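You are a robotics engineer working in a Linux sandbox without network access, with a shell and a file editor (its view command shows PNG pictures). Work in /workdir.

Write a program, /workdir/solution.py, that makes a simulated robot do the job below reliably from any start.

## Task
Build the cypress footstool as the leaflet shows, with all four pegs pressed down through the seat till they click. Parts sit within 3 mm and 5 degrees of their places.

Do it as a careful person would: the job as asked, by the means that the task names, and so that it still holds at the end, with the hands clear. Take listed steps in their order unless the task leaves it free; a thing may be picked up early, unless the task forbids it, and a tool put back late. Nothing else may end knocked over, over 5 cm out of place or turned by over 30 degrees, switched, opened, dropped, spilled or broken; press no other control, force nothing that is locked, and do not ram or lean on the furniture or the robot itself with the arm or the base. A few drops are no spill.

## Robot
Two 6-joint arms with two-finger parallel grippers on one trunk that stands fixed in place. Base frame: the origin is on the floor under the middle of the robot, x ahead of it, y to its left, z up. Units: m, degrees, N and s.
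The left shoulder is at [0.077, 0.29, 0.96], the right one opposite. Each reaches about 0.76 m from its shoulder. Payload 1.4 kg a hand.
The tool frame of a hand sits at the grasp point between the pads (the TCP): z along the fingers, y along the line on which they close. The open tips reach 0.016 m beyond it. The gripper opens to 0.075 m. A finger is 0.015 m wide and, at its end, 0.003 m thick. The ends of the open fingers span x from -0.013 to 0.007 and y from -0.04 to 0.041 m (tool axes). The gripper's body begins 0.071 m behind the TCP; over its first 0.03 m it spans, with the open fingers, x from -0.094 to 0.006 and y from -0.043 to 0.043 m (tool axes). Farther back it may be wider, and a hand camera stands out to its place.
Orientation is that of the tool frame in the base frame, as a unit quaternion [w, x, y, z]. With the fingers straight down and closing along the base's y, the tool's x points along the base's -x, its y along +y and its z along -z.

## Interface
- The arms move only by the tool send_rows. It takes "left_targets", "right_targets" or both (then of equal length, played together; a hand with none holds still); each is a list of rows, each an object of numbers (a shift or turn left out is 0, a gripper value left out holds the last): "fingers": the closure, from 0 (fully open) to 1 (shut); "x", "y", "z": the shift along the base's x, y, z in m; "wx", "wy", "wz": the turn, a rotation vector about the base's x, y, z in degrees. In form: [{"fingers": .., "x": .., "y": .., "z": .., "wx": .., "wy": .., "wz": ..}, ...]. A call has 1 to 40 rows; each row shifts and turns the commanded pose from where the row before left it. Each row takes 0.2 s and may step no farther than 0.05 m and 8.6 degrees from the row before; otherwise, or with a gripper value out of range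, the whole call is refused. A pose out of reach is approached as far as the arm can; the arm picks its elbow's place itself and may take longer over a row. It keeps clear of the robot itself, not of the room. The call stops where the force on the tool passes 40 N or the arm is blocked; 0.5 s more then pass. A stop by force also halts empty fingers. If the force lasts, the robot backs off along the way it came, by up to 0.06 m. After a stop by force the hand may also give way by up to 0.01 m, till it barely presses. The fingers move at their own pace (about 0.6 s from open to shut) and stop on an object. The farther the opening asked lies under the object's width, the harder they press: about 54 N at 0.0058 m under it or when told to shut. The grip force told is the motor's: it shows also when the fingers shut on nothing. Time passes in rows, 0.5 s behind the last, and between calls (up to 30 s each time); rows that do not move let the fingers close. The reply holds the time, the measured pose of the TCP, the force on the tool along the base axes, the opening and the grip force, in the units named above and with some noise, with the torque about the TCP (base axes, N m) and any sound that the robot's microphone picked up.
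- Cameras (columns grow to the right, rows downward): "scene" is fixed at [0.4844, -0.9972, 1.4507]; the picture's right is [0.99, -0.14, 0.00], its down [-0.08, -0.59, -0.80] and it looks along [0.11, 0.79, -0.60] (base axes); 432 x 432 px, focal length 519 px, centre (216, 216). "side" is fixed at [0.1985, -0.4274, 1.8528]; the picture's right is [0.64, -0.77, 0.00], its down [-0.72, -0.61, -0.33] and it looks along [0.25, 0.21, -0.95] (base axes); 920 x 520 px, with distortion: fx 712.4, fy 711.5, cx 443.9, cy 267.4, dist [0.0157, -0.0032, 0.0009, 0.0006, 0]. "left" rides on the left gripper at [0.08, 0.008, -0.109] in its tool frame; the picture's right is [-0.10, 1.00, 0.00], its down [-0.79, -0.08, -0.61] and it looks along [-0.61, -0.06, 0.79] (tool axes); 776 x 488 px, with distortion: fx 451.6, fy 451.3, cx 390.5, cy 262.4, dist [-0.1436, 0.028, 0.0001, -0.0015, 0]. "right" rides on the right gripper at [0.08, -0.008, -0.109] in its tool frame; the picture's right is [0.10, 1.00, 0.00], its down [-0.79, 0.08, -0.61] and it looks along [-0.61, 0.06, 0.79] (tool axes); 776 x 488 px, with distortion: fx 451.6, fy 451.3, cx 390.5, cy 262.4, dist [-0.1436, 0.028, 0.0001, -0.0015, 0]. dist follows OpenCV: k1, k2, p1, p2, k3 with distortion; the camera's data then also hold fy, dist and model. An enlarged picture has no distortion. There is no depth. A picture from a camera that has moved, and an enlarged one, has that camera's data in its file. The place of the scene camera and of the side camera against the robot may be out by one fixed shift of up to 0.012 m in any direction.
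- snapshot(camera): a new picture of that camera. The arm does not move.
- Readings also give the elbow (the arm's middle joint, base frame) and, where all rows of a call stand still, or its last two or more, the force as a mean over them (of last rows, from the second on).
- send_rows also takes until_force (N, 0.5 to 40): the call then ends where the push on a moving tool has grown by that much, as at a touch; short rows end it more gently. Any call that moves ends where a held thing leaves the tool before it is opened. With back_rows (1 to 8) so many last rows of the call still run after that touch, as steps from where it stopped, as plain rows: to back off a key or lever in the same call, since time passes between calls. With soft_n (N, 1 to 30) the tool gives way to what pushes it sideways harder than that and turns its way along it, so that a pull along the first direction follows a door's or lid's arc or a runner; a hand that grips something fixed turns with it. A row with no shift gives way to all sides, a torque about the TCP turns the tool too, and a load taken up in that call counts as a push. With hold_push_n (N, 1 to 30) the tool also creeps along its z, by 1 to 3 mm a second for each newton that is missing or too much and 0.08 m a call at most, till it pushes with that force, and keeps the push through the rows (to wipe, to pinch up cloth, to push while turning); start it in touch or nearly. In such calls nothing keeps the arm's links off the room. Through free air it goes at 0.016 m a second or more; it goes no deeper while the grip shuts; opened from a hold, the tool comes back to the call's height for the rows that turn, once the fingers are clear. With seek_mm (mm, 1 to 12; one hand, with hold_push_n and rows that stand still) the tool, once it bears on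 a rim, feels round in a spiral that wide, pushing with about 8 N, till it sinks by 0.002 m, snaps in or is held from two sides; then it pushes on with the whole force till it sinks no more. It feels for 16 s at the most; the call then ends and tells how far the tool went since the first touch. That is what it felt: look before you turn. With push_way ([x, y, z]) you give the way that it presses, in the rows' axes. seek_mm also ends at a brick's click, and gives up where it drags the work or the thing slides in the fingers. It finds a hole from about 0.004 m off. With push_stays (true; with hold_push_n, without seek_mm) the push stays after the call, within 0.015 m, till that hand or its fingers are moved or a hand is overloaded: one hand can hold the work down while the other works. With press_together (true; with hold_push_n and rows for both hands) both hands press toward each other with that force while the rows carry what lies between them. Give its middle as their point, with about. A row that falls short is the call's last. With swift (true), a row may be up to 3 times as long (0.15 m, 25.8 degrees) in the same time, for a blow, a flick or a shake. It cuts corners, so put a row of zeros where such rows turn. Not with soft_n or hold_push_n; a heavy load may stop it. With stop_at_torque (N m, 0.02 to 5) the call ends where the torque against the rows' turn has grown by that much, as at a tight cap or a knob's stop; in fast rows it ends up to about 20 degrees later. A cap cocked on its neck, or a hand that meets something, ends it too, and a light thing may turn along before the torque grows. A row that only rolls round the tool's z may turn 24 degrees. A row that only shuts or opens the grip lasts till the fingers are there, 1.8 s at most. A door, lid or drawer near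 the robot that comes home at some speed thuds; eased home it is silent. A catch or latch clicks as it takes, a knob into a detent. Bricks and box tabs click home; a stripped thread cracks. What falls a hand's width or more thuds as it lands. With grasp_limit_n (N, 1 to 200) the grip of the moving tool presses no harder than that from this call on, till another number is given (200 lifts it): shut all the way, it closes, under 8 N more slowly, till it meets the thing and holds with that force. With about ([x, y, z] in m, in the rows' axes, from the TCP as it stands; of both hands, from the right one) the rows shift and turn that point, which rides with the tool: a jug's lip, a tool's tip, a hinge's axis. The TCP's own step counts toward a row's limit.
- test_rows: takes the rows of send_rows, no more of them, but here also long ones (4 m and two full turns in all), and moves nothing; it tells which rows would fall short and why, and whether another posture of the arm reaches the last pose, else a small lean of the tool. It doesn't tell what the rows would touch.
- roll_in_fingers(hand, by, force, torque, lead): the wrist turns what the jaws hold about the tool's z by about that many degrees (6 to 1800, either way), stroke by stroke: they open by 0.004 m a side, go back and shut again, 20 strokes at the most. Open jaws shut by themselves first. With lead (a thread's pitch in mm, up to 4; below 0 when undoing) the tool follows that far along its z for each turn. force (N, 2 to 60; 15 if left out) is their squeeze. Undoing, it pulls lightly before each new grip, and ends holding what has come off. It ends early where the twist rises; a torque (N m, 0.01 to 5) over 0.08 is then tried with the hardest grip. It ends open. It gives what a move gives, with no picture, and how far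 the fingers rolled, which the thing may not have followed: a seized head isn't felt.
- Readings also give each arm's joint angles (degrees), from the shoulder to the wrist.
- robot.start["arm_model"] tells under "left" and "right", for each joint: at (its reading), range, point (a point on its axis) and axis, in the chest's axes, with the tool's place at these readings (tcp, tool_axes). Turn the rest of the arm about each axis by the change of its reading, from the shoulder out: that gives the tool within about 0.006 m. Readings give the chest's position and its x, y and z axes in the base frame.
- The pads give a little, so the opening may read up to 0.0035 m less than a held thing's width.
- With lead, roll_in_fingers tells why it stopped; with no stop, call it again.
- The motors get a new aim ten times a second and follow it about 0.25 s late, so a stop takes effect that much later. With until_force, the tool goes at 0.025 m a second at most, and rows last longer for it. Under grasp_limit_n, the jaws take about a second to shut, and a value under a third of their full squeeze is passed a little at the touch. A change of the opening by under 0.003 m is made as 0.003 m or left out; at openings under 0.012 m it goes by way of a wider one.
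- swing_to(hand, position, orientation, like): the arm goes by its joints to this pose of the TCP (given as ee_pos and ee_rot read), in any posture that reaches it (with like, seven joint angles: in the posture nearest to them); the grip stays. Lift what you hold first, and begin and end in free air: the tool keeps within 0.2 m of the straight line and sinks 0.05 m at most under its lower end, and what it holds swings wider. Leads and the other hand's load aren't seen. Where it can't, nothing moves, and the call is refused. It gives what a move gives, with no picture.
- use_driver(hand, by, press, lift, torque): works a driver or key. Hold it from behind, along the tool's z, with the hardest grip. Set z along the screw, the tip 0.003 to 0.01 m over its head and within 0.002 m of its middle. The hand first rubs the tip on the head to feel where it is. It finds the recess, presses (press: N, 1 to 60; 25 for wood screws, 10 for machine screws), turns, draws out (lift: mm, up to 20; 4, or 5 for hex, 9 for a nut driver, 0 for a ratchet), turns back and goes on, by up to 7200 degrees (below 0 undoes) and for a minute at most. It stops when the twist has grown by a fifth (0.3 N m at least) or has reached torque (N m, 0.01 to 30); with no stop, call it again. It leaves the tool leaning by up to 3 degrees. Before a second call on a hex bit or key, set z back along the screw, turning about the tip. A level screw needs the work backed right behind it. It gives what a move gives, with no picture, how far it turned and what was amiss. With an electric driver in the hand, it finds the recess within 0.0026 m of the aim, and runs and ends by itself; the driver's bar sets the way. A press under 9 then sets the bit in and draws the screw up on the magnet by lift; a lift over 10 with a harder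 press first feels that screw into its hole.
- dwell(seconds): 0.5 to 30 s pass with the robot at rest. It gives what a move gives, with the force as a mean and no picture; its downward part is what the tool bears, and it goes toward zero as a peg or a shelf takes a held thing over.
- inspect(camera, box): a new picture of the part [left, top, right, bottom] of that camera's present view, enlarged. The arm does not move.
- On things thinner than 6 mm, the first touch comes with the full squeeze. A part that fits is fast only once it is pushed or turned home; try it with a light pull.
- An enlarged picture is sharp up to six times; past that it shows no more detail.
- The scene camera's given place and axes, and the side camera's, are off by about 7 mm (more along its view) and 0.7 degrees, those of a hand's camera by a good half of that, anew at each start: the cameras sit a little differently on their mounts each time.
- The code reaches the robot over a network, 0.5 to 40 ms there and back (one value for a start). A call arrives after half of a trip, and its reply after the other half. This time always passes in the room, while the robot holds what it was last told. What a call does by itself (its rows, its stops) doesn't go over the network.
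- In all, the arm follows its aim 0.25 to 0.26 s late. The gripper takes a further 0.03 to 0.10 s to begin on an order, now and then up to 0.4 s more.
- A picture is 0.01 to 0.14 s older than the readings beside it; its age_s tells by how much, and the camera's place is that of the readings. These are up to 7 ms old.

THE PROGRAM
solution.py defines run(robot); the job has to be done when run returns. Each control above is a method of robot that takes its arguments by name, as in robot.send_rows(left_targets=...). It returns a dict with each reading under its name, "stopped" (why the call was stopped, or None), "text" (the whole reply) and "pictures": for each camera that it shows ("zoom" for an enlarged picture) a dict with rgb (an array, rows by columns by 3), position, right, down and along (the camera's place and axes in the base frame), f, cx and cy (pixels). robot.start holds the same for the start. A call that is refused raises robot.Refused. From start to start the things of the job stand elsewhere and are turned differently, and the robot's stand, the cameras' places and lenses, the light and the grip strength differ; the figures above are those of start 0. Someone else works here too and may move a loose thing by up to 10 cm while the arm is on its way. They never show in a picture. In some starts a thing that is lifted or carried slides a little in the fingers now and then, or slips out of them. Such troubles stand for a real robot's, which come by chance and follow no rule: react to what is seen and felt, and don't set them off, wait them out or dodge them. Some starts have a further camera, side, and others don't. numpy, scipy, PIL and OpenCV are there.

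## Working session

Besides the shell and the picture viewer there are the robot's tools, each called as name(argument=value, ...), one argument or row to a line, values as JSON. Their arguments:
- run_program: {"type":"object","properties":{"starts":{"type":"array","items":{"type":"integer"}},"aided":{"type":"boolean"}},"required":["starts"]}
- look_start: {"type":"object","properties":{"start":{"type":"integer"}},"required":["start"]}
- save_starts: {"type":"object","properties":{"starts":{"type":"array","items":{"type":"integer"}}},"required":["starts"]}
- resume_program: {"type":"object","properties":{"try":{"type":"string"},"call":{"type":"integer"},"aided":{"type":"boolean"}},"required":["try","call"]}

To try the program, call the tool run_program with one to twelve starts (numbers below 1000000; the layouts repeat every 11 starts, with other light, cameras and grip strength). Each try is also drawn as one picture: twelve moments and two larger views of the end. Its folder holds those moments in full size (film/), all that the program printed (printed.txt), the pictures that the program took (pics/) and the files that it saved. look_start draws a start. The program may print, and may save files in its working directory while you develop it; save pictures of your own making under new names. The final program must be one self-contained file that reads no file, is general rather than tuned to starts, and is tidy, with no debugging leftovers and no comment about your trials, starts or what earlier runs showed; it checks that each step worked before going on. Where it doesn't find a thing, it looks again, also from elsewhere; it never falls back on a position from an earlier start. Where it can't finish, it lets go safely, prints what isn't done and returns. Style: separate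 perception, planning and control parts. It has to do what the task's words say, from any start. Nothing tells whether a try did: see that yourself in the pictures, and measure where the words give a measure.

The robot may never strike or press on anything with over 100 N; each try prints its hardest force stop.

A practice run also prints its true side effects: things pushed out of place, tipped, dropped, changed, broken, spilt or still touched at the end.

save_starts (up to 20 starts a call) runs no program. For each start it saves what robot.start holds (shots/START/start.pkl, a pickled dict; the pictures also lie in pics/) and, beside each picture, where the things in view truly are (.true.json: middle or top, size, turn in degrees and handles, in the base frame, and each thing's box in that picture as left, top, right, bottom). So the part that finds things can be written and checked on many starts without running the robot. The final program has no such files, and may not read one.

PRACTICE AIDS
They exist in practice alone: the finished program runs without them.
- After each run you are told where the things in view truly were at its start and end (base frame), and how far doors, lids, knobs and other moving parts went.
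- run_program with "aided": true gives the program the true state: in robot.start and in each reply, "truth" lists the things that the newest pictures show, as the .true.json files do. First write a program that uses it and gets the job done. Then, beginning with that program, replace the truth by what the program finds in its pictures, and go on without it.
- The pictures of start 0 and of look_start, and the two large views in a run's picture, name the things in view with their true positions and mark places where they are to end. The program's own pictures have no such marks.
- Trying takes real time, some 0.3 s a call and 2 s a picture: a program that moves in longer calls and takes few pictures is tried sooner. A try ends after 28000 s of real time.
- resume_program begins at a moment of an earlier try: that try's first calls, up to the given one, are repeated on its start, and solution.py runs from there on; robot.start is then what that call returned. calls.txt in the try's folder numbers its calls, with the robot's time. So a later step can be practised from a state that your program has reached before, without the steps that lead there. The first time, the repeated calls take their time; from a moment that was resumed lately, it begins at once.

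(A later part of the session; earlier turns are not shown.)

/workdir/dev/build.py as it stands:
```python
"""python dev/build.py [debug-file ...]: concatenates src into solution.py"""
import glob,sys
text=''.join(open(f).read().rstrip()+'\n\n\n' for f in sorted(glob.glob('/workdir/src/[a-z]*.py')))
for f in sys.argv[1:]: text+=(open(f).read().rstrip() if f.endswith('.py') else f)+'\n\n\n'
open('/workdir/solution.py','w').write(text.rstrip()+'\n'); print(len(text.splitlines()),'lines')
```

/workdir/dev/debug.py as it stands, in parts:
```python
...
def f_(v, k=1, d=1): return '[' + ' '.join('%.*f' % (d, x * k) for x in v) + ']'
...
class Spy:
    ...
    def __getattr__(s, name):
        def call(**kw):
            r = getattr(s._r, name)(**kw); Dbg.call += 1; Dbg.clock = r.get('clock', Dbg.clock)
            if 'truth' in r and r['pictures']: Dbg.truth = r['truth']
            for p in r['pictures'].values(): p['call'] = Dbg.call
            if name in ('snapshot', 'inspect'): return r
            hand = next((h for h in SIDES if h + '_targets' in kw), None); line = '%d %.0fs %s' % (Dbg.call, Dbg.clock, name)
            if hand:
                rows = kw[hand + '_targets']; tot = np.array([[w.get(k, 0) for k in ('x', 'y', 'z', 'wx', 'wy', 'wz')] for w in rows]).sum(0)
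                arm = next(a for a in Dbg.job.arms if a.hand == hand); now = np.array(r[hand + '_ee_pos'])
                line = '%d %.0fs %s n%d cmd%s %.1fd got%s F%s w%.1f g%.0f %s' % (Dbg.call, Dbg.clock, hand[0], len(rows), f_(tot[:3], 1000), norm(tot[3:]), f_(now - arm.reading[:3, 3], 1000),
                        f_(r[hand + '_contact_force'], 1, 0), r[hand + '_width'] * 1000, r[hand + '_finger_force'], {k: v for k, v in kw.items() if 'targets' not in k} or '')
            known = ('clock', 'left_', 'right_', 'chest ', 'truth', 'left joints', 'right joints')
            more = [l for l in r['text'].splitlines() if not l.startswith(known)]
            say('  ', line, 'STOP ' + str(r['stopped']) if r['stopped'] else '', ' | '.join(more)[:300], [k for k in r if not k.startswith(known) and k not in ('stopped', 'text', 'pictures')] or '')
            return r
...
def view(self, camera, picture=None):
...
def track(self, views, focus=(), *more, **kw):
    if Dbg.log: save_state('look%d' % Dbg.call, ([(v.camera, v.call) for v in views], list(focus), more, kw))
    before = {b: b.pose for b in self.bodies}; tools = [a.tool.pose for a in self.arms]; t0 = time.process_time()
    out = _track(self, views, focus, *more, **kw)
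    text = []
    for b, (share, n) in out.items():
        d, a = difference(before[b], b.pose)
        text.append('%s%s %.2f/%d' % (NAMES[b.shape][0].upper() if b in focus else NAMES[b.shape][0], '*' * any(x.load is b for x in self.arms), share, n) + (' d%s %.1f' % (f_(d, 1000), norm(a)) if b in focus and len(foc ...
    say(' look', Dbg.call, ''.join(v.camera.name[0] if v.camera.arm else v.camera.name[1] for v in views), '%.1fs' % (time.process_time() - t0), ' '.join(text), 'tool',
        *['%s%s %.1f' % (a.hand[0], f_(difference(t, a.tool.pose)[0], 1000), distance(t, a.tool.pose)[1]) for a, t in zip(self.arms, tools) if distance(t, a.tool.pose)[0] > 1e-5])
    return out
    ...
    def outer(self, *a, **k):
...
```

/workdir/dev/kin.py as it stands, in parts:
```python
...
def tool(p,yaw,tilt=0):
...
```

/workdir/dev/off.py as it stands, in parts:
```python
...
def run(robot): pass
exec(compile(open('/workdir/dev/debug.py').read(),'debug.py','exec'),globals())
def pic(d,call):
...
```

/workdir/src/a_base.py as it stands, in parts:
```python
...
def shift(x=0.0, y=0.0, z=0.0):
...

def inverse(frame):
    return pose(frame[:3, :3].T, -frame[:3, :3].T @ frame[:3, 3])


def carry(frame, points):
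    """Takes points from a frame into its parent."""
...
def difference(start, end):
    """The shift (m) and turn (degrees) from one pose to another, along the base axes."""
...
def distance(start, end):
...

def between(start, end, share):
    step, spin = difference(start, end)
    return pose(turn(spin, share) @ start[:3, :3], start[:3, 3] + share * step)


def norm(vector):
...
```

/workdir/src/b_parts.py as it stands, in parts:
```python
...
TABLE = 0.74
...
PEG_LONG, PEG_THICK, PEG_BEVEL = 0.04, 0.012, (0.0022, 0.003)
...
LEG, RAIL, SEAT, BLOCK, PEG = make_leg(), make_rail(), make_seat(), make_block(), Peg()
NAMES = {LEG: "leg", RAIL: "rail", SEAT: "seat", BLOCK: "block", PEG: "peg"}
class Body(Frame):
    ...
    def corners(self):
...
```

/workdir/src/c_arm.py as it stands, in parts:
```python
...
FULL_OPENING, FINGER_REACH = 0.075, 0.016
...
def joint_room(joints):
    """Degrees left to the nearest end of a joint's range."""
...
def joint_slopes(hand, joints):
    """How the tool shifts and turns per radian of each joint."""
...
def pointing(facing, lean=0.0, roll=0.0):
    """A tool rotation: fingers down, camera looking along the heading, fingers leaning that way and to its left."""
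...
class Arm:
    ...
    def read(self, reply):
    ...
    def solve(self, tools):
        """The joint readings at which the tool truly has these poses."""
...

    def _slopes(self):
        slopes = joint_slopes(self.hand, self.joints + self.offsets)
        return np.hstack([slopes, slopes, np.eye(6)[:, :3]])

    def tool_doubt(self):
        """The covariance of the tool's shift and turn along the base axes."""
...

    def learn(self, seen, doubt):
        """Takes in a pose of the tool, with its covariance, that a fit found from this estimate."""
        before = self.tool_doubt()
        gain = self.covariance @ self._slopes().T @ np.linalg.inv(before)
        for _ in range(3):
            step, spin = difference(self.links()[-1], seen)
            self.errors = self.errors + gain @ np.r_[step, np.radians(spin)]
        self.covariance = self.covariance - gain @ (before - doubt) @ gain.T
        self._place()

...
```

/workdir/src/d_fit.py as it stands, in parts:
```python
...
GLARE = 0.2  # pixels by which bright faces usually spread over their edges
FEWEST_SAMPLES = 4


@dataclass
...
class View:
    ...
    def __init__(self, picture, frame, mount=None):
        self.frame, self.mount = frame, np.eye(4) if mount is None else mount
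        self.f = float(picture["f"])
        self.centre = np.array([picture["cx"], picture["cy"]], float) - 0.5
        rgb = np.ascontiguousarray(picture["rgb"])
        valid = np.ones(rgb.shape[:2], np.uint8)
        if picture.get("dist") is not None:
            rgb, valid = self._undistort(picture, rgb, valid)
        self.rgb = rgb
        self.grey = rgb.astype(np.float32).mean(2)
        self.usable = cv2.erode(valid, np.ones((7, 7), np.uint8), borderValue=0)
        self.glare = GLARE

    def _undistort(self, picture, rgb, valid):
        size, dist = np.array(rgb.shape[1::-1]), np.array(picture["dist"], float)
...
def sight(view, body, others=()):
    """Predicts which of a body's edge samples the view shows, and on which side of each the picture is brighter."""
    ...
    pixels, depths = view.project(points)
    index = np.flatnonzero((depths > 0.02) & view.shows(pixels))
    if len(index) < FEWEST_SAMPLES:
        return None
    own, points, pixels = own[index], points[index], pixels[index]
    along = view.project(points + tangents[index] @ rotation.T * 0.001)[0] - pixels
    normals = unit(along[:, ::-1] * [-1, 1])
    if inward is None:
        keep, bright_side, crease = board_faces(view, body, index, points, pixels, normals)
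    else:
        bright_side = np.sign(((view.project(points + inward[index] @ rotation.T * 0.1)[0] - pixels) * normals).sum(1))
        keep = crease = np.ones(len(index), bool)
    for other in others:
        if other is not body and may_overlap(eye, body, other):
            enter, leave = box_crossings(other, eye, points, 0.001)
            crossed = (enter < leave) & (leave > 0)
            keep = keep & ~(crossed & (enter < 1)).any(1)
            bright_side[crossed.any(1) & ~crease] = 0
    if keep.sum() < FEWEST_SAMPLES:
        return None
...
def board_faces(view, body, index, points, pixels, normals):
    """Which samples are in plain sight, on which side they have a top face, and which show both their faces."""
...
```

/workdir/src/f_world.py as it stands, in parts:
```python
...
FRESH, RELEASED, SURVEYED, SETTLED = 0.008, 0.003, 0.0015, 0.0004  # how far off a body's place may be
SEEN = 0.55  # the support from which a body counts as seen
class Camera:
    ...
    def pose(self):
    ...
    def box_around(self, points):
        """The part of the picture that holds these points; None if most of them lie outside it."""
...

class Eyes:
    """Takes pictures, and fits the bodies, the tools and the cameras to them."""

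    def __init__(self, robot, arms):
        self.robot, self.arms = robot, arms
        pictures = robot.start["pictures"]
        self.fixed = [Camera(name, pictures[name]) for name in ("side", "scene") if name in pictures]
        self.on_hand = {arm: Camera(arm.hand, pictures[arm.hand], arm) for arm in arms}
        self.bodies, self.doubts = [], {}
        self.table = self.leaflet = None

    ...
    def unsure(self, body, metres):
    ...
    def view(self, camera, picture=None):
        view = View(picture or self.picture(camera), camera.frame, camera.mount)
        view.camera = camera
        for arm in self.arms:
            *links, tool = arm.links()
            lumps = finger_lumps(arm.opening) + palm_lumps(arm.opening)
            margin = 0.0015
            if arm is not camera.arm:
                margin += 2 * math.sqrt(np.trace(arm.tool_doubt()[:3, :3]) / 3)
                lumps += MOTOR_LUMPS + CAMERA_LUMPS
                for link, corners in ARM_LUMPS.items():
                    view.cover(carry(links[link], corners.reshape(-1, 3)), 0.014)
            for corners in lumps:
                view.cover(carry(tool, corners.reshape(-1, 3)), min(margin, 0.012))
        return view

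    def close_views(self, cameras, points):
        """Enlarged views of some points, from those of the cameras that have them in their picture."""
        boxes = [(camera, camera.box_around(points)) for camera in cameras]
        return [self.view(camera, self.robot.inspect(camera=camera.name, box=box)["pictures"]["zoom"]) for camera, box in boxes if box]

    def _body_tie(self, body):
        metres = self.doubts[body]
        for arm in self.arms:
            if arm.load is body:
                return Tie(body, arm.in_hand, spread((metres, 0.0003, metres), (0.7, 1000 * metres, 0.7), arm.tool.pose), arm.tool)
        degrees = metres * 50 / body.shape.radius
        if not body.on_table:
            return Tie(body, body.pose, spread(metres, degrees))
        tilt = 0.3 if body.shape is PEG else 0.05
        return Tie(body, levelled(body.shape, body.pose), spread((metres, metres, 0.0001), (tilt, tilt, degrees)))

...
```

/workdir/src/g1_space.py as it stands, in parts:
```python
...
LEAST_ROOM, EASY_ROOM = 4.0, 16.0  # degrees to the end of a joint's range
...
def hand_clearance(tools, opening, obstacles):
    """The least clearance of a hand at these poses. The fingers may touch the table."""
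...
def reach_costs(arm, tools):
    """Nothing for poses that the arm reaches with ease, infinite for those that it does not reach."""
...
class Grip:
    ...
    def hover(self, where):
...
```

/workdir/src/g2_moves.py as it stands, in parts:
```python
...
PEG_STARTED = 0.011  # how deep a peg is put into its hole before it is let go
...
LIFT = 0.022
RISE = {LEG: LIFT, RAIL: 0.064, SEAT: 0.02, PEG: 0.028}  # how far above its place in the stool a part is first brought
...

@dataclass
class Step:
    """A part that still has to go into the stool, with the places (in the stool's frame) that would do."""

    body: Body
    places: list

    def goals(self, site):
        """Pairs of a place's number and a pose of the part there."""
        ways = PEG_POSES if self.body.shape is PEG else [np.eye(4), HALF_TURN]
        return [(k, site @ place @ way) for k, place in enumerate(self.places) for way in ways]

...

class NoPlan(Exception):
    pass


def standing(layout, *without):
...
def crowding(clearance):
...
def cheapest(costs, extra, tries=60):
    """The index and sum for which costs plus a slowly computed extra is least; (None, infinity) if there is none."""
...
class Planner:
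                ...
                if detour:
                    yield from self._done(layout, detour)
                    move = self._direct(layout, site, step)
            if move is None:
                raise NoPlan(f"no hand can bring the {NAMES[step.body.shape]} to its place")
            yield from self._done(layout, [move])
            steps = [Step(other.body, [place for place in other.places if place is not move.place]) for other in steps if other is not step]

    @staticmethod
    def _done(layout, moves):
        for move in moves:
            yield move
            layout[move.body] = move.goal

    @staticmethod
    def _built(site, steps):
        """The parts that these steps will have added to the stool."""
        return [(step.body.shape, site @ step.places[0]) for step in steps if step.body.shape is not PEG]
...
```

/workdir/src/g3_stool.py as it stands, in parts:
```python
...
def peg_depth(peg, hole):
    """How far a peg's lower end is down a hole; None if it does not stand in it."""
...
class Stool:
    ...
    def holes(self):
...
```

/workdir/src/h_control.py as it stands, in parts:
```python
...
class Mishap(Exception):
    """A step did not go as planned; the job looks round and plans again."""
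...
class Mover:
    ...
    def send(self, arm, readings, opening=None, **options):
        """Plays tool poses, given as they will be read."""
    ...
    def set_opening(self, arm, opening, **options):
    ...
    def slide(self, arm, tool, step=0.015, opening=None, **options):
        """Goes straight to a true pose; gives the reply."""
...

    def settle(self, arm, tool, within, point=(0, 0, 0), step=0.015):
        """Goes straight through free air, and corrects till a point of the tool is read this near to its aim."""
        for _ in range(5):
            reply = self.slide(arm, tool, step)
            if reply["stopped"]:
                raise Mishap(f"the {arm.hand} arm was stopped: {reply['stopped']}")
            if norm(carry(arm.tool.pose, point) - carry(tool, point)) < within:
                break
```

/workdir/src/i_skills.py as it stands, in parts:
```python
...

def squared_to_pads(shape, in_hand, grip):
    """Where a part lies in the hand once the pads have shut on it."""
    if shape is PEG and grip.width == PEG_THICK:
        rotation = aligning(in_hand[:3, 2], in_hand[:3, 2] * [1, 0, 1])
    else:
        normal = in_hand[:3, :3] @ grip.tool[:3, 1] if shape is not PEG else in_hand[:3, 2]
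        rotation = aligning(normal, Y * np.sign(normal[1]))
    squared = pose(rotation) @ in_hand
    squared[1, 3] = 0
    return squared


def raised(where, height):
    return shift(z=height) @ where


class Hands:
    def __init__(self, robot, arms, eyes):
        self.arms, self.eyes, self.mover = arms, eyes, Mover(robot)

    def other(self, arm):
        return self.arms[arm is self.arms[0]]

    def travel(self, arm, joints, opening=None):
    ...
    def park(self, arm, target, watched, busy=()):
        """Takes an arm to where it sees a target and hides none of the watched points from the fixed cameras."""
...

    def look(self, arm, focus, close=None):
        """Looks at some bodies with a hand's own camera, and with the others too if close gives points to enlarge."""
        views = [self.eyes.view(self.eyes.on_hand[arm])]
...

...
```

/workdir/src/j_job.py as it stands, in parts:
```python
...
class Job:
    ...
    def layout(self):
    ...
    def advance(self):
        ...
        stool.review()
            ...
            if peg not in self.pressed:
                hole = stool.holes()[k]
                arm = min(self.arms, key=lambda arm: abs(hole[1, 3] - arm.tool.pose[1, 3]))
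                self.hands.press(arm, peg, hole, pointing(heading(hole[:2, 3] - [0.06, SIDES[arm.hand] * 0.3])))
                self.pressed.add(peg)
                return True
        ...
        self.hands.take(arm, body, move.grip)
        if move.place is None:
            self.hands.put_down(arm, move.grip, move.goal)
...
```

```bash
cd /workdir; cat runs/007_start10/log.txt
```

```text
zero1 (-0.1 -0.1 -0.1) (-0.1 -0.1 -0.1) (-0.1 -0.1 -0.1) (-0.1 -0.1 -0.1) (-0.1 -0.1 -0.1) (-0.1 -0.1 -0.1) (-0.1 -0.1 -0.1) (-0.1 -0.1 -0.1)
zero5 (-0.1 -0.1 -0.2) (-0.1 -0.1 -0.2) (-0.1 -0.1 -0.2) (-0.1 -0.1 -0.2) (-0.1 -0.1 -0.2)
dwell (-0.1 -0.1 -0.2) (-0.1 -0.1 -0.2) (-0.1 -0.1 -0.2) (-0.1 -0.1 -0.2) (-0.1 -0.1 -0.3) (-0.1 -0.1 -0.3)
x+.3 (-0.2 -0.7 -1.2) (0.4 0.1 -1.3) (0.2 0.1 -1.2) (-0.1 0.1 -1.2) (0.5 0.8 -1.3) (0.2 0.8 -1.3) (-0.0 0.8 -1.3) (0.6 0.6 -1.0) (0.4 0.6 -1.0) (0.1 0.6 -1.0)
x-.3 (0.4 0.6 -1.0) (0.7 0.6 -1.0) (1.0 0.6 -1.0) (-0.2 0.6 -1.4) (0.1 0.8 -1.6) (0.6 0.9 -1.0) (0.9 0.9 -1.0) (-0.2 0.5 -1.5) (0.0 0.5 -1.5) (0.3 0.5 -1.5)
y+.3 (0.3 0.2 -1.5) (0.0 0.2 -1.8) (-0.3 0.2 -2.1) (-0.3 -0.1 -2.1) (0.4 0.5 -1.2) (-0.6 0.8 -1.5) (-0.7 0.6 -1.6) (-0.7 0.3 -1.6) (-0.7 -0.0 -1.6) (-0.2 0.6 -1.1)
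y-.3 (-0.2 1.0 -1.2) (-0.2 1.3 -1.2) (0.3 0.5 -0.9) (0.3 0.8 -0.9) (0.2 1.3 -1.7) (0.7 0.9 -1.3) (0.8 1.1 -1.3) (0.8 1.4 -1.3) (0.7 0.8 -1.4) (0.7 1.1 -1.4)
z+.3 (0.7 1.1 -1.7) (1.0 1.4 -1.3) (0.9 0.9 -1.8) (0.9 0.9 -2.0) (0.9 1.1 -1.9) (0.7 0.4 -2.4) (0.8 0.4 -2.3) (0.8 0.4 -2.5) (0.8 0.6 -2.5) (0.2 0.3 -2.0)
z-.3 (0.1 0.4 -1.9) (0.1 0.4 -1.6) (0.1 0.4 -1.3) (0.2 0.6 -1.3) (0.4 0.6 -1.0) (0.4 0.6 -0.7) (0.7 0.4 -1.0) (0.6 0.4 -0.7) (0.6 0.4 -0.4) (0.6 0.4 -0.2)
down5 (0.4 0.5 0.0) (0.0 1.2 -0.3) (1.0 0.6 -0.3) (1.2 1.0 -0.2) (0.9 0.3 -0.7) (0.5 0.7 -0.3)
down5 slow (0.0 0.5 -0.5) (0.1 0.6 0.3) (-0.3 0.5 -0.7) (0.8 1.2 -0.6) (-0.2 0.7 0.5) (0.3 0.8 0.6)
down5 still (0.5 1.5 0.9) (0.1 0.7 0.3) (0.6 0.5 0.6) (-0.1 0.0 0.1) (0.9 0.0 -0.3) (0.7 0.9 0.2)
down5 uf (0.5 1.0 0.8) (0.5 0.8 0.3) (0.2 0.8 0.7) (0.4 0.0 0.0) (0.1 0.2 0.3) (0.0 0.0 0.8)
z 0.8026
press 0.7994 (0.0 0.3 0.6) [ 0.6 -0.6  0.4] 
press 0.7964 (-0.2 0.1 0.6) [0.4 0.3 0.1] 
press 0.7934 (1.0 -0.5 0.6) [0.5 0.2 0.8] 
press 0.79 (0.1 0.1 0.2) [-0.3  0.6  0.7] 
press 0.7873 (-0.3 0.2 0.5) [-0.4  0.9 -0.1] 
press 0.7837 (-0.2 1.2 -0.1) [0.2 0.5 0.7] 
press 0.7798 (-0.2 0.8 -1.0) [-0.3  0.4  1.3] 
press 0.7775 (0.3 0.2 -0.3) [ 0.2  0.6 -0.2] 
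press 0.775 (0.3 0.3 0.2) [-0.6  0.2  0.6] 
press 0.7717 (0.6 1.1 -0.1) [-0.6 -0.3 -0.4] 
press 0.7687 (0.7 1.1 -0.1) [ 0.4 -0.5  0.4] 
press 0.7658 (0.6 1.1 0.0) [ 0.1 -0.9  1.4] 
press 0.7632 (0.4 0.2 -0.6) [-0.1  0.8  0.4] 
press 0.7619 (0.5 0.8 0.1) [0.  0.2 2. ] 
press 0.7602 (0.6 1.0 0.4) [-0.6  1.3 -0.3] 
press 0.7593 (0.1 0.3 1.5) [-1.5  1.2  6.6] 
press 0.7583 (-0.2 1.0 2.5) [-2.8  0.  13.7] 
press 0.7578 (-0.3 0.4 4.0) [-5.6  1.5 23.6] 
stay (-0.4 0.4 3.9) [-5.1  1.9 23.9] [-5.39, 1.6, 23.81]
stay (-0.4 0.4 4.0) [-6.1  1.8 24.1] [-5.07, 1.41, 23.89]
stay (-0.4 0.4 3.9) [-5.3  1.5 23.7] [-5.15, 1.56, 24.02]
dwell (-0.4 0.4 3.9) [-5.2  1.6 24.5]
dwell (-0.4 0.4 3.9) [-5.1  0.9 23.7]
up (-0.4 0.2 2.5) [-1.6 -0.6 16.7]
up (-0.1 0.0 1.3) [-0.8 -0.3  6.6]
up (0.3 0.9 0.0) [1.3 0.1 1.6]
up (0.5 0.6 -1.2) [ 0.1  0.2 -0.2]
up (0.4 0.5 -1.5) [-0.1 -0.5 -0.3]
up (0.5 0.5 -1.4) [ 0.9  0.3 -0.9]
up (0.8 1.3 -0.8) [-0.3 -0.5 -1. ]
up (1.0 0.8 -1.2) [-0.6  0.1 -0.1]
up (0.4 0.7 -0.9) [ 1.9 -0.3 -1.1]
uf 4 (0.4 0.4 19.8) 0.7596 [0.9 0.5 1.6] stopped in row 7 (right hand): the force on the tool changed by as much as was asked; the commanded pose now lies on the row's line, as far along as the tool got 
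 then (0.0 0.0 -0.1) [ 1.1 -0.3  1.9] (0.0 0.0 -0.1) [ 1.  -0.6  0.6] (-0.4 0.5 -0.6) [ 0.8 -0.8 -1.2]
uf 8 (-0.2 0.5 27.8) 0.7594 [-0.6  0.4  1.7] stopped in row 5 (right hand): the force on the tool changed by as much as was asked; the commanded pose now lies on the row's line, as far along as the tool got out the tool's z of: [130.0, -120.0]
chest position: [-0.0001, -0.0, 0.96]
chest axes: [[1.0, 0.0, 0.0], [0.0, 1.0, 0.0], [0.0, 0.0, 1.0]]
stopped in row 5 (right hand): the force on the tool changed by as much as was asked; the commanded pose now lies on the row's line, as far along as the tool got
 then (0.0 0.0 0.0) [ 0.6 -0.4  2.3] (0.0 0.0 0.0) [-0.2  0.1  3.5] (-0.6 -0.1 -1.7) [ 0.5  0.1 -0.7]
uf 15 (-0.4 0.0 28.0) 0.7594 [-0.3 -0.6  3. ] stopped in row 5 (right hand): the force on the tool changed by as much as was asked; the commanded pose now lies on the row's line, as far along as the tool got 
 then (0.0 0.0 0.0) [ 0.3 -0.4  2.3] (0.0 0.0 0.0) [0.4 0.4 3.1] (-0.5 0.1 -1.1) [ 0.3 -0.2 -1.2]
uf 30 (-0.3 -0.6 27.8) 0.7592 [ 0.3 -0.2  5.9] stopped in row 6 (right hand): the force on the tool changed by as much as was asked; the commanded pose now lies on the row's line, as far along as the tool got 
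 then (0.4 0.8 0.1) [-1.6 -0.2  6.7] (0.4 0.8 0.1) [-1.   0.2  6.6] (-0.2 0.4 -2.6) [ 0.6  1.2 -0.7]
hold (1.0 0.6 -0.8) (0.7 -0.1 -2.3) 0.7589 [-1.   0.2  8.9] None ger_force: 41.6
right_joint angles: [-14.9, 22.5, 0.0, 135.3, 2.0, 88.4, -4.7]
right_elbow: [0.1769, -0.3309, 1.2037]
right joints allow a turn about the tool's z of: [130.0, -120.0]
chest position: [-0.0002, 0.0001, 0.96]
chest axes: [[1.0, 0.0, 0.0001], [0.0, 1.0, -0.0001], [-0.0001, 0.0001, 1.0]]
 then (0.0 0.0 0.0) [-1.4  0.4  9. ] (0.0 0.0 0.0) [-0.2 -0.4  8.5] (-0.3 -0.3 -3.1) [ 0.   0.2 -0.7]
```

```bash
cd /workdir && python - <<'EOF'
def sub(f,a,b,n=1):
    s=open(f).read(); assert s.count(a)>=1,(f,a); open(f,'w').write(s.replace(a,b) if n==0 else s.replace(a,b,n))
open('dev/edit.py','w').write('''def sub(f,a,b,n=1):
    f='/workdir/'+f; s=open(f).read(); assert s.count(a)>=1,(f,a); open(f,'w').write(s.replace(a,b) if n==0 else s.replace(a,b,n))
def cut(f,a,b,new):
    """replace from the start of a up to the start of b (None: the end)"""
    f='/workdir/'+f; s=open(f).read(); i=s.index(a); j=len(s) if b is None else s.index(b,i+1); open(f,'w').write(s[:i]+new+s[j:])
''')
import sys; sys.path.insert(0,'dev')
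from edit import *
cut('src/h_control.py','    def settle(',None,'''    def settle(self, arm, tool, within, points=np.zeros((1, 3)), tries=4):
        """Goes straight through free air, and corrects till some points of the tool are read this near to their aims."""
        for k in range(tries):
            reply = self.slide(arm, between(arm.tool.pose, tool, 0.6 if k else 1.0))
            if reply["stopped"]:
                raise Mishap(f"the {arm.hand} arm was stopped: {reply['stopped']}")
            if miss(arm.tool.pose, tool, points) < within:
                break

    def lower(self, arm, depth, force, step=0.001):
        """Goes straight down till it meets this force; gives the reply."""
        count = math.ceil(depth / step)
        return self.send(arm, [raised(arm.reading, -depth * (k + 1) / count) for k in range(count)], until_force=force)
''')
sub('src/a_base.py','def inverse(frame):','''def raised(frame, height):
    return shift(z=height) @ frame


def inverse(frame):''')
sub('src/a_base.py','def between(','''def miss(frame, wanted, points):
    """How far the worst of a frame's points is from its aim; height counts less."""
    return np.linalg.norm((carry(frame, points) - carry(wanted, points)) * [1, 1, 0.35], axis=1).max()


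def between(''')
# shade near a hand
sub('src/d_fit.py','''        self.glare = GLARE
''','''        self.glare = GLARE
        self.palms = []
''')
sub('src/d_fit.py','''        keep, bright_side, crease = board_faces(view, body, index, points, pixels, normals)
''','''        keep, bright_side, crease = board_faces(view, body, index, points, pixels, normals)
        for palm in view.palms:
            bright_side[np.linalg.norm(points - palm, axis=1) < PALM_SHADE] = 0
''')
sub('src/d_fit.py','FEWEST_SAMPLES = 4\n','FEWEST_SAMPLES = 4\nPALM_SHADE = 0.085  # this near to a hand, a top face need not be bright\n')
sub('src/f_world.py','''            margin = 0.0015
''','''            view.palms.append(carry(tool, (-0.045, 0, -0.06)))
            margin = 0.0015
''')
cut('src/f_world.py','    def close_views(','    def _body_tie','''    def close_views(self, arm, bodies, points, count):
        """Enlarged views of some points, from the cameras off this arm that show the most of these bodies."""
        options = []
        for camera in [*self.on_hand.values(), *self.fixed]:
            if camera.arm is not arm and (box := camera.box_around(points)):
                trial = self.view(camera, camera.blank(box))
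                fewest = min(len(s.points) if (s := sight(trial, body, self.bodies)) else 0 for body in bodies)
                sharpness = min(trial.f / norm(camera.pose[:3, 3] - points.mean(0)), 3000)
                options += [(math.sqrt(fewest) * sharpness, camera, box)] * (fewest > 0)
        return [self.view(camera, self.robot.inspect(camera=camera.name, box=box)["pictures"]["zoom"])
                for _, camera, box in sorted(options, key=lambda option: -option[0])[:count]]

''')
sub('src/f_world.py','''

class Eyes:''','''
    def blank(self, box):
        """An empty picture with about the geometry that this part of the view will have, once enlarged."""
        scale = self.size[0] / (box[2] - box[0])
        cx, cy = (self.centre - box[:2]) * scale
        return {"rgb": np.zeros((*self.size[::-1], 3), np.uint8), "f": self.f * scale, "cx": cx, "cy": cy}


class Eyes:''')
sub('src/c_arm.py','''    def _slopes(self):
        slopes = joint_slopes(self.hand, self.joints + self.offsets)
''','''    def _slopes(self, joints=None):
        slopes = joint_slopes(self.hand, (self.joints if joints is None else joints) + self.offsets)
''')
sub('src/c_arm.py','''    def learn(self''','''    def height_doubt(self, joints):
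        """The spread of the tool's true height at other joint readings."""
        slopes = self._slopes(joints)[2]
        return math.sqrt(slopes[:6] @ self.covariance[:6, :6] @ slopes[:6] + (slopes ** 2 * self.SPREADS ** 2)[self.PASSING].sum())

    def learn(self''')
sub('src/g2_moves.py','''class NoPlan(''','''@dataclass
class Press:
    """One arm pushes a peg home with its shut fingers."""

    arm: Arm
    body: Body
    rotation: np.ndarray
    tip: np.ndarray  # the point of the tool that bears on the peg


class NoPlan(''')
sub('src/g2_moves.py','''    @staticmethod
    def _done(''','''    def plan_press(self, layout, peg, hole):
        """The most upright way to press a peg home."""
        options = []
        for arm, facing, lean in itertools.product(self.arms, range(0, 360, 15), (0, 10, 20, 30, -15)):
            rotation, tip = pointing(facing, lean), np.array([0.006 * np.sign(lean), 0, FINGER_REACH])
            tools = np.array([pose(rotation, carry(hole, Z * height) - rotation @ tip) for height in (0.0, PEG_LONG + 0.01)])
            cost = reach_costs(arm, tools).max() + abs(lean) / 40 + np.nansum(np.abs(arm.solve(tools[1]) - arm.joints)) / 600
            options.append((cost, tools, Press(arm, peg, rotation, tip)))
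        obstacles = standing(layout, peg)
        best, _ = cheapest(np.array([option[0] for option in options]),
                           lambda k: crowding(hand_clearance(raised(options[k][1], 0.016), 0.0, obstacles)))
        if best is None:
            raise NoPlan("no hand can press a peg home")
        return options[best[0]][2]

    @staticmethod
    def _done(''')
cut('src/i_skills.py','def raised(','class Hands','''def around(point, reach):
    return point + reach * np.vstack([np.eye(3), -np.eye(3)])


''')
cut('src/i_skills.py','    def look(',None,'''    def look(self, arm, focus, close=None, watchers=2):
        """Looks at some bodies with a hand's own camera, and with others too if close gives points to enlarge."""
        views = [self.eyes.view(self.eyes.on_hand[arm])]
        if close is not None:
            views += self.eyes.close_views(arm, focus, close, watchers)
        supports = self.eyes.track(views, focus)
        for body in focus:
            if supports.get(body, (0, 0))[0] < SEEN:
                raise Mishap(f"the {NAMES[body.shape]} is not where it was expected")

    def approach(self, arm, tool, opening=None):
        """Travels to a true pose, or over it by as much as the arm's height may be in doubt there."""
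        margin = 2.5 * arm.height_doubt(np.nan_to_num(arm.solve(tool))) - 0.008
        options = arm.solve(raised(tool, 0) + np.linspace(max(margin, 0), 0, 4)[:, None, None] * np.outer(np.eye(4)[2], np.eye(4)[3]))
        self.travel(arm, options[np.minimum(joint_room(options), LEAST_ROOM).argmax()], opening)

    def take(self, arm, body, grip):
        self.approach(arm, grip.hover(body.pose), grip.opening)
        self.eyes.unsure(body, RELEASED)
        self.look(arm, [body])
        self.mover.settle(arm, grip.hover(body.pose), 0.002)
        self.mover.settle(arm, raised(body.pose @ grip.tool, 0.005), 0.0015)
        self.look(arm, [body])
        if body.shape is PEG:
            self.mover.settle(arm, raised(body.pose @ grip.tool, 0.002), 0.0008)
            self.mover.lower(arm, 0.005, TOUCH)
        else:
            self.mover.settle(arm, body.pose @ grip.tool, 0.0008)
        self.mover.set_opening(arm, 0.0)
        if abs(arm.opening - grip.width + 0.001) > 0.004:
            raise Mishap(f"the fingers did not shut on the {NAMES[body.shape]}")
        arm.load, arm.in_hand = body, squared_to_pads(body.shape, inverse(arm.tool.pose) @ body.pose, grip)
        self.mover.settle(arm, raised(arm.tool.pose, 0.003 + (LIFT if body.on_table else RISE[body.shape])), 0.003)

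    def steer(self, arm, wanted, within, tries=4):
        """Moves the load to a pose."""
        self.mover.settle(arm, wanted @ inverse(arm.in_hand), within, carry(arm.in_hand, arm.load.shape.corners), tries)

    def line_up(self, arm, aim, height, focus, close):
        """Brings the load to a height over the pose that aim gives, looking and correcting till it is seen there."""
        for _ in range(4):
            self.steer(arm, raised(aim(), height), 0.001)
            self.eyes.unsure(arm.load, SURVEYED)
            self.look(arm, focus, close)
            if miss(arm.load.pose, raised(aim(), height), arm.load.shape.corners) < 0.002:
                return
        raise Mishap(f"the {NAMES[arm.load.shape]} could not be lined up")

    def set_down(self, arm, goal):
        """Lowers the load till it rests."""
        drop = arm.load.pose[2, 3] - goal[2, 3]
        if drop > 0.008:
            self.mover.lower(arm, drop - 0.004, TOUCH, 0.002)
        self.mover.lower(arm, min(arm.load.pose[2, 3] - goal[2, 3], 0.008) + 0.004, TOUCH)

    def let_go(self, arm, grip):
        body, arm.load = arm.load, None
        self.mover.set_opening(arm, grip.opening)
        body.on_table = body.corners[:, 2].min() < TABLE + 0.01
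        self.eyes.unsure(body, RELEASED)
        self.mover.settle(arm, arm.tool.pose @ shift(z=-grip.back_off), 0.005)

    def bring(self, arm, wanted):
        self.approach(arm, wanted @ inverse(arm.in_hand))
        self.eyes.unsure(arm.load, RELEASED)

    def put_down(self, arm, grip, goal):
        body = arm.load
        self.bring(arm, raised(goal, LIFT))
        self.look(arm, [body], np.vstack([body.corners, carry(goal, body.shape.corners)]), 1)
        self.steer(arm, raised(goal, 0.004), 0.0015)
        self.set_down(arm, goal)
        self.let_go(arm, grip)
        self.look(arm, [body])

    def fit_in(self, arm, grip, aim, built):
        """Puts the load into the stool, at the pose that aim gives."""
        body = arm.load
        self.bring(arm, raised(aim(), RISE[body.shape]))
        if body.shape is PEG:
            focus, close = [body, built[-1]], around(aim()[:3, 3], 0.055)
        else:
            focus = [body, *built[:2]]
            close = np.vstack([carry(aim(), body.shape.corners), *(part.corners for part in focus)])
        self.look(arm, focus, close)
        height = POISED[body.shape]
        self.line_up(arm, aim, height, focus, close)
        if body.shape is LEG:
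            self.steer(arm, raised(aim(), 0.001), 0.0006, 12)
        else:
            self.steer(arm, raised(aim(), height - 0.001), 0.0007, 10)
            self.set_down(arm, aim())
        self.look(arm, focus, close)
        self.let_go(arm, grip)
        if body.shape is PEG:
            self.eyes.unsure(body, FRESH)
        self.look(arm, focus, close)

    def press(self, move, hole, seat):
        arm, peg = move.arm, move.body

        def over_peg(height):
            return pose(move.rotation, carry(hole(), Z * (PEG_LONG - peg_depth(peg, hole()) + height)) - move.rotation @ move.tip)

        close = around(hole()[:3, 3], 0.055)
        self.approach(arm, over_peg(0.02), 0.0)
        self.look(arm, [seat], close, 1)
        rise = PEG_LONG - peg_depth(peg, hole())
        self.mover.settle(arm, over_peg(0.004), 0.0008)
        reply = self.mover.lower(arm, rise + 0.014, 30, 0.0015)
        self.mover.settle(arm, raised(arm.tool.pose, 0.03), 0.004)
        peg.pose = raised(peg.pose, -rise)
        self.look(arm, [seat], close)
''')
sub('src/i_skills.py','''

def squared_to_pads''','''
TOUCH = 8  # N
POISED = {LEG: 0.003, RAIL: 0.034, SEAT: 0.008, PEG: PEG_STARTED + 0.004}  # heights over a part's place for the last look


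def squared_to_pads''')
cut('src/j_job.py','                hole = stool.holes()[k]','                self.pressed.add','''                move = self.planner.plan_press(self.layout(), peg, stool.holes()[k])
                self.hands.park(self.hands.other(move.arm), peg.middle, [peg.middle], [peg.middle])
                self.hands.press(move, lambda: stool.holes()[k], stool.built[-1])
''')
sub('src/j_job.py','if move.place is None:','if move.place is None or not stool.built:')
sub('dev/debug.py',"tools = [a.tool.pose for a in self.arms];","tools = [a.tool.pose for a in self.arms]; sig = {a: np.sqrt(np.diag(a.tool_doubt())[:3]) for a in self.arms};")
sub('dev/debug.py',"""'%s%s %.1f' % (a.hand[0], f_(difference(t, a.tool.pose)[0], 1000), distance(t, a.tool.pose)[1])""","""'%s%s %.1f s%s' % (a.hand[0], f_(difference(t, a.tool.pose)[0], 1000), distance(t, a.tool.pose)[1], f_(sig[a], 1000, 0))""")
sub('dev/debug.py',"if distance(t, a.tool.pose)[0] > 1e-5]","if distance(t, a.tool.pose)[0] > 5e-4]")
sub('dev/debug.py',"""if b in focus and len(focus) < 4 else ''))""","""if b in focus and len(focus) < 4 and norm(d) > 3e-4 else ''))""")
sub('dev/debug.py',"""    for b, (share, n) in out.items():
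""","""    for b, (share, n) in out.items():
        if b not in focus and share > 0.7: continue
""")
sub('dev/debug.py',"""'STOP ' + str(r['stopped']) if r['stopped'] else ''""","""'STOP ' + str(r['stopped']).replace('the force on the tool changed by as much as was asked; the commanded pose now lies on the row\\'s line, as far along as the tool got', 'touch')[8:] if r['stopped'] else ''""")
sub('dev/debug.py',"if not l.startswith(known)]\n","if not l.startswith(known + ('stopped',))]\n")
EOF
python dev/build.py dev/debug.py && python -c "import solution"
```

```text
2392 lines
```

```bash
cd /workdir && python - <<'EOF'
import sys; sys.path.insert(0,'dev')
from edit import *
cut('src/i_skills.py','        options = arm.solve(raised(tool, 0)','        self.travel(arm, options','''        options = arm.solve([raised(tool, height) for height in np.linspace(max(margin, 0), 0, 4)])
''')
EOF
python dev/build.py dev/debug.py && python -c "import solution"
```

```text
2392 lines
```

run_program(
  starts=[10,2,6,7],
)

```text
start 10: the program ran to its end; ended at 157 s after 144 calls; force stops 0; side effects: none; picture: runs/008_start10/film.png
truly, at the start (base frame, m): footstool leg middle [0.521, 0.057, 0.806], turned -98.0 degrees; footstool leg middle [0.422, -0.211, 0.806], turned -88.0 degrees; footstool rail middle [0.588, -0.306, 0.762], turned 120.0 degrees; footstool seat middle [0.606, 0.213, 0.751], turned 170.0 degrees; cherry peg middle [0.388, 0.178, 0.746], turned 103.0 degrees; cherry peg middle [0.403, 0.287, 0.746], turned -136.0 degrees; cherry peg middle [0.312, 0.377, 0.746], turned 170.0 degrees; cherry peg middle [0.406, 0.007, 0.746], turned 15.0 degrees
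truly, at the end (base frame, m): footstool leg middle [0.379, -0.11, 0.806], turned -90.0 degrees; footstool leg middle [0.379, -0.279, 0.806], turned -90.0 degrees; footstool rail middle [0.379, -0.194, 0.845], turned -90.0 degrees; footstool seat middle [0.379, -0.195, 0.879], turned 90.0 degrees; cherry peg middle [0.388, 0.178, 0.746], turned 103.0 degrees; cherry peg middle [0.403, 0.287, 0.746], turned -136.0 degrees; cherry peg middle [0.312, 0.377, 0.746], turned 170.0 degrees; cherry peg middle [0.312, 0.01, 0.752], turned -122.0 degrees
^^
  File "solution.py", line 2077, in travel
    self.mover.follow(arm, way, opening)
    ~~~~~~~~~~~~~~~~~^^^^^^^^^^^^^^^^^^^
  File "solution.py", line 2011, in follow
    raise Mishap(f"the {arm.hand} arm did not arrive: {reply['stopped']}")
<run_path>.Mishap: the right arm did not arrive: stopped in row 11 (right hand): the held thing left the tool; the commanded pose is now the measured one

calls 144 clock 157.2

start 2: the program ran to its end; ended at 30 s after 16 calls; force stops 0; side effects: bs peg2 is still touched; picture: runs/008_start2/film.png
truly, at the start (base frame, m): footstool leg middle [0.593, 0.04, 0.806], turned -109.0 degrees; footstool leg middle [0.504, -0.146, 0.806], turned -62.0 degrees; footstool rail middle [0.586, -0.267, 0.762], turned -155.0 degrees; footstool seat middle [0.556, 0.342, 0.751], turned -45.0 degrees; cherry peg middle [0.538, 0.145, 0.746], turned 24.0 degrees; cherry peg middle [0.394, -0.002, 0.746], turned -38.0 degrees; cherry peg middle [0.453, -0.008, 0.746], turned -53.0 degrees; cherry peg middle [0.396, -0.159, 0.746], turned -46.0 degrees
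truly, at the end (base frame, m): footstool leg middle [0.593, 0.04, 0.806], turned -109.0 degrees; footstool leg middle [0.504, -0.146, 0.806], turned -62.0 degrees; footstool rail middle [0.586, -0.267, 0.762], turned -155.0 degrees; footstool seat middle [0.556, 0.342, 0.751], turned -45.0 degrees; cherry peg middle [0.538, 0.145, 0.746], turned 24.0 degrees; cherry peg middle [0.395, -0.003, 0.768], turned 142.0 degrees; cherry peg middle [0.453, -0.008, 0.746], turned -53.0 degrees; cherry peg middle [0.396, -0.159, 0.746], turned -46.0 degrees
^^^^^^^^^^^^^^^^
  File "solution.py", line 2100, in approach
    self.travel(arm, options[np.minimum(joint_room(options), LEAST_ROOM).argmax()], opening)
    ~~~~~~~~~~~^^^^^^^^^^^^^^^^^^^^^^^^^^^^^^^^^^^^^^^^^^^^^^^^^^^^^^^^^^^^^^^^^^^^^^^^^^^^^
  File "solution.py", line 2076, in travel
    raise Mishap(f"the {arm.hand} arm finds no free way")
<run_path>.Mishap: the right arm finds no free way

calls 16 clock 30.1

start 6: the program ran to its end; ended at 217 s after 245 calls; force stops 0; side effects: none; picture: runs/008_start6/film.png
truly, at the start (base frame, m): footstool leg middle [0.576, 0.153, 0.806], turned -79.0 degrees; footstool leg middle [0.576, -0.06, 0.806], turned -80.0 degrees; footstool rail middle [0.491, -0.221, 0.762], turned -167.0 degrees; footstool seat middle [0.619, 0.396, 0.751], turned 137.0 degrees; cherry peg middle [0.437, 0.272, 0.746], turned 163.0 degrees; cherry peg middle [0.356, 0.081, 0.746], turned 122.0 degrees; cherry peg middle [0.435, 0.494, 0.746], turned 144.0 degrees; cherry peg middle [0.421, 0.375, 0.746], turned -106.0 degrees
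truly, at the end (base frame, m): footstool leg middle [0.501, 0.105, 0.806], turned -90.0 degrees; footstool leg middle [0.502, -0.064, 0.806], turned -90.0 degrees; footstool rail middle [0.502, 0.021, 0.845], turned -90.0 degrees; footstool seat middle [0.502, 0.02, 0.879], turned 90.0 degrees; cherry peg middle [0.437, 0.272, 0.746], turned 163.0 degrees; cherry peg middle [0.356, 0.081, 0.746], turned 122.0 degrees; cherry peg middle [0.435, 0.494, 0.746], turned 144.0 degrees; cherry peg middle [0.421, 0.375, 0.746], turned -106.0 degrees
 body, move.grip)
    ~~~~~~~~~~~~~~~^^^^^^^^^^^^^^^^^^^^^^
  File "solution.py", line 2362, in outer
    return inner(self, *a, **k)
  File "solution.py", line 2108, in take
    self.look(arm, [body])
    ~~~~~~~~~^^^^^^^^^^^^^
  File "solution.py", line 2094, in look
    raise Mishap(f"the {NAMES[body.shape]} is not where it was expected")
<run_path>.Mishap: the peg is not where it was expected

calls 245 clock 217.0

start 7: the program ran to its end; ended at 75 s after 55 calls; force stops 0; side effects: none; picture: runs/008_start7/film.png
truly, at the start (base frame, m): footstool leg middle [0.54, 0.049, 0.806], turned -119.0 degrees; footstool leg middle [0.469, -0.248, 0.806], turned -91.0 degrees; footstool rail middle [0.505, -0.387, 0.762], turned -17.0 degrees; footstool seat middle [0.613, 0.226, 0.751], turned -178.0 degrees; cherry peg middle [0.315, 0.247, 0.746], turned -144.0 degrees; cherry peg middle [0.386, 0.105, 0.746], turned -38.0 degrees; cherry peg middle [0.509, -0.079, 0.746], turned 160.0 degrees; cherry peg middle [0.393, -0.02, 0.746], turned 146.0 degrees
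truly, at the end (base frame, m): footstool leg middle [0.503, 0.013, 0.806], turned -109.0 degrees; footstool leg middle [0.387, -0.277, 0.806], turned -90.0 degrees; footstool rail middle [0.505, -0.387, 0.762], turned -17.0 degrees; footstool seat middle [0.613, 0.226, 0.751], turned -178.0 degrees; cherry peg middle [0.315, 0.247, 0.746], turned -144.0 degrees; cherry peg middle [0.386, 0.105, 0.746], turned -38.0 degrees; cherry peg middle [0.447, -0.02, 0.746], turned 59.0 degrees; cherry peg middle [0.393, -0.02, 0.746], turned 146.0 degrees; cypress footstool leaflet middle [0.826, -0.162, 0.873], turned -94.0 degrees
^^^^^
  File "solution.py", line 2077, in travel
    self.mover.follow(arm, way, opening)
    ~~~~~~~~~~~~~~~~~^^^^^^^^^^^^^^^^^^^
  File "solution.py", line 2011, in follow
    raise Mishap(f"the {arm.hand} arm did not arrive: {reply['stopped']}")
<run_path>.Mishap: the left arm did not arrive: stopped in row 6 (left hand): the held thing left the tool; the commanded pose is now the measured one

calls 55 clock 74.8
```

```bash
cd /workdir; for s in 10 2 6 7; do echo "#### $s"; grep -E '^==|Mishap|Error' runs/008_start$s/log.txt | cut -c1-300; done
```

```text
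#### 10
== advance at call 6 4s site [380.0 -200.0 740.0] y90.0 t0.0 built 0 
== advance at call 25 38s site [381.9 -200.6 740.0] y90.0 t0.0 built 1 leg[0.0 -0.0 0.0] y-0.0 t0.0 
== advance at call 54 62s site [382.0 -200.1 740.0] y89.9 t0.0 built 2 leg[0.0 -0.0 0.1] y0.1 t0.0 leg[-0.1 -0.1 0.0] y0.1 t0.0 
== advance at call 92 102s site [382.3 -200.0 740.0] y89.8 t0.0 built 3 leg[-0.1 0.1 -0.0] y0.2 t0.0 leg[0.1 -0.1 0.1] y0.3 t0.0 rail[0.5 -0.2 0.7] y-0.2 t0.2 
== advance at call 132 138s site [381.4 -200.7 740.0] y89.8 t0.0 built 4 leg[0.6 -0.9 0.0] y0.3 t0.0 leg[0.8 -0.9 -0.0] y0.5 t0.0 rail[0.9 0.0 0.3] y0.4 t0.1 seat[-0.1 -0.0 0.4] y-0.0 t0.0 
    raise Mishap(f"the {arm.hand} arm did not arrive: {reply['stopped']}")
<run_path>.Mishap: the right arm did not arrive: stopped in row 11 (right hand): the held thing left the tool; the commanded pose is now the measured one
#### 2
== advance at call 6 4s site [440.0 25.0 740.0] y90.0 t0.0 built 0 
    raise Mishap(f"the {arm.hand} arm finds no free way")
<run_path>.Mishap: the right arm finds no free way
#### 6
== advance at call 7 5s site [500.0 25.0 740.0] y90.0 t0.0 built 0 
== advance at call 27 41s site [499.1 26.8 740.0] y90.4 t0.0 built 1 leg[0.0 -0.0 0.0] y-0.0 t0.0 
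== advance at call 78 80s site [498.9 26.8 740.0] y90.5 t0.0 built 1 leg[0.0 -0.0 0.1] y-0.0 t0.0 leg[-1.1 0.9 0.0] y-0.6 t0.1 
== advance at call 124 108s site [499.0 26.9 740.0] y90.5 t0.0 built 1 leg[-0.0 -0.0 0.0] y0.0 t0.0 leg[-1.8 2.0 0.0] y-0.2 t0.1 
== advance at call 162 132s site [498.7 26.6 740.0] y90.6 t0.0 built 2 leg[0.2 -0.0 0.0] y-0.1 t0.0 leg[-0.1 -0.1 0.0] y-0.2 t0.1 
== advance at call 194 164s site [498.8 26.6 740.0] y90.6 t0.0 built 3 leg[0.3 -0.1 0.0] y-0.1 t0.1 leg[-0.2 -0.0 0.0] y-0.1 t0.0 rail[0.5 -0.3 0.9] y0.1 t0.2 
== advance at call 236 205s site [498.5 26.5 740.0] y90.1 t0.0 built 4 leg[0.8 -0.9 0.0] y0.1 t0.0 leg[0.1 0.4 0.0] y0.2 t0.0 rail[0.9 -0.7 0.9] y0.5 t0.1 seat[0.1 0.1 -0.0] y-0.0 t0.1 
    raise Mishap(f"the {NAMES[body.shape]} is not where it was expected")
<run_path>.Mishap: the peg is not where it was expected
#### 7
== advance at call 6 4s site [380.0 -200.0 740.0] y90.0 t0.0 built 0 
== advance at call 26 43s site [380.0 -200.0 740.0] y90.0 t0.0 built 0 
== advance at call 44 61s site [380.3 -200.2 740.0] y90.2 t0.0 built 1 leg[0.0 0.0 0.0] y-0.0 t0.0 
    raise Mishap(f"the {arm.hand} arm did not arrive: {reply['stopped']}")
<run_path>.Mishap: the left arm did not arrive: stopped in row 6 (left hand): the held thing left the tool; the commanded pose is now the measured one
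```

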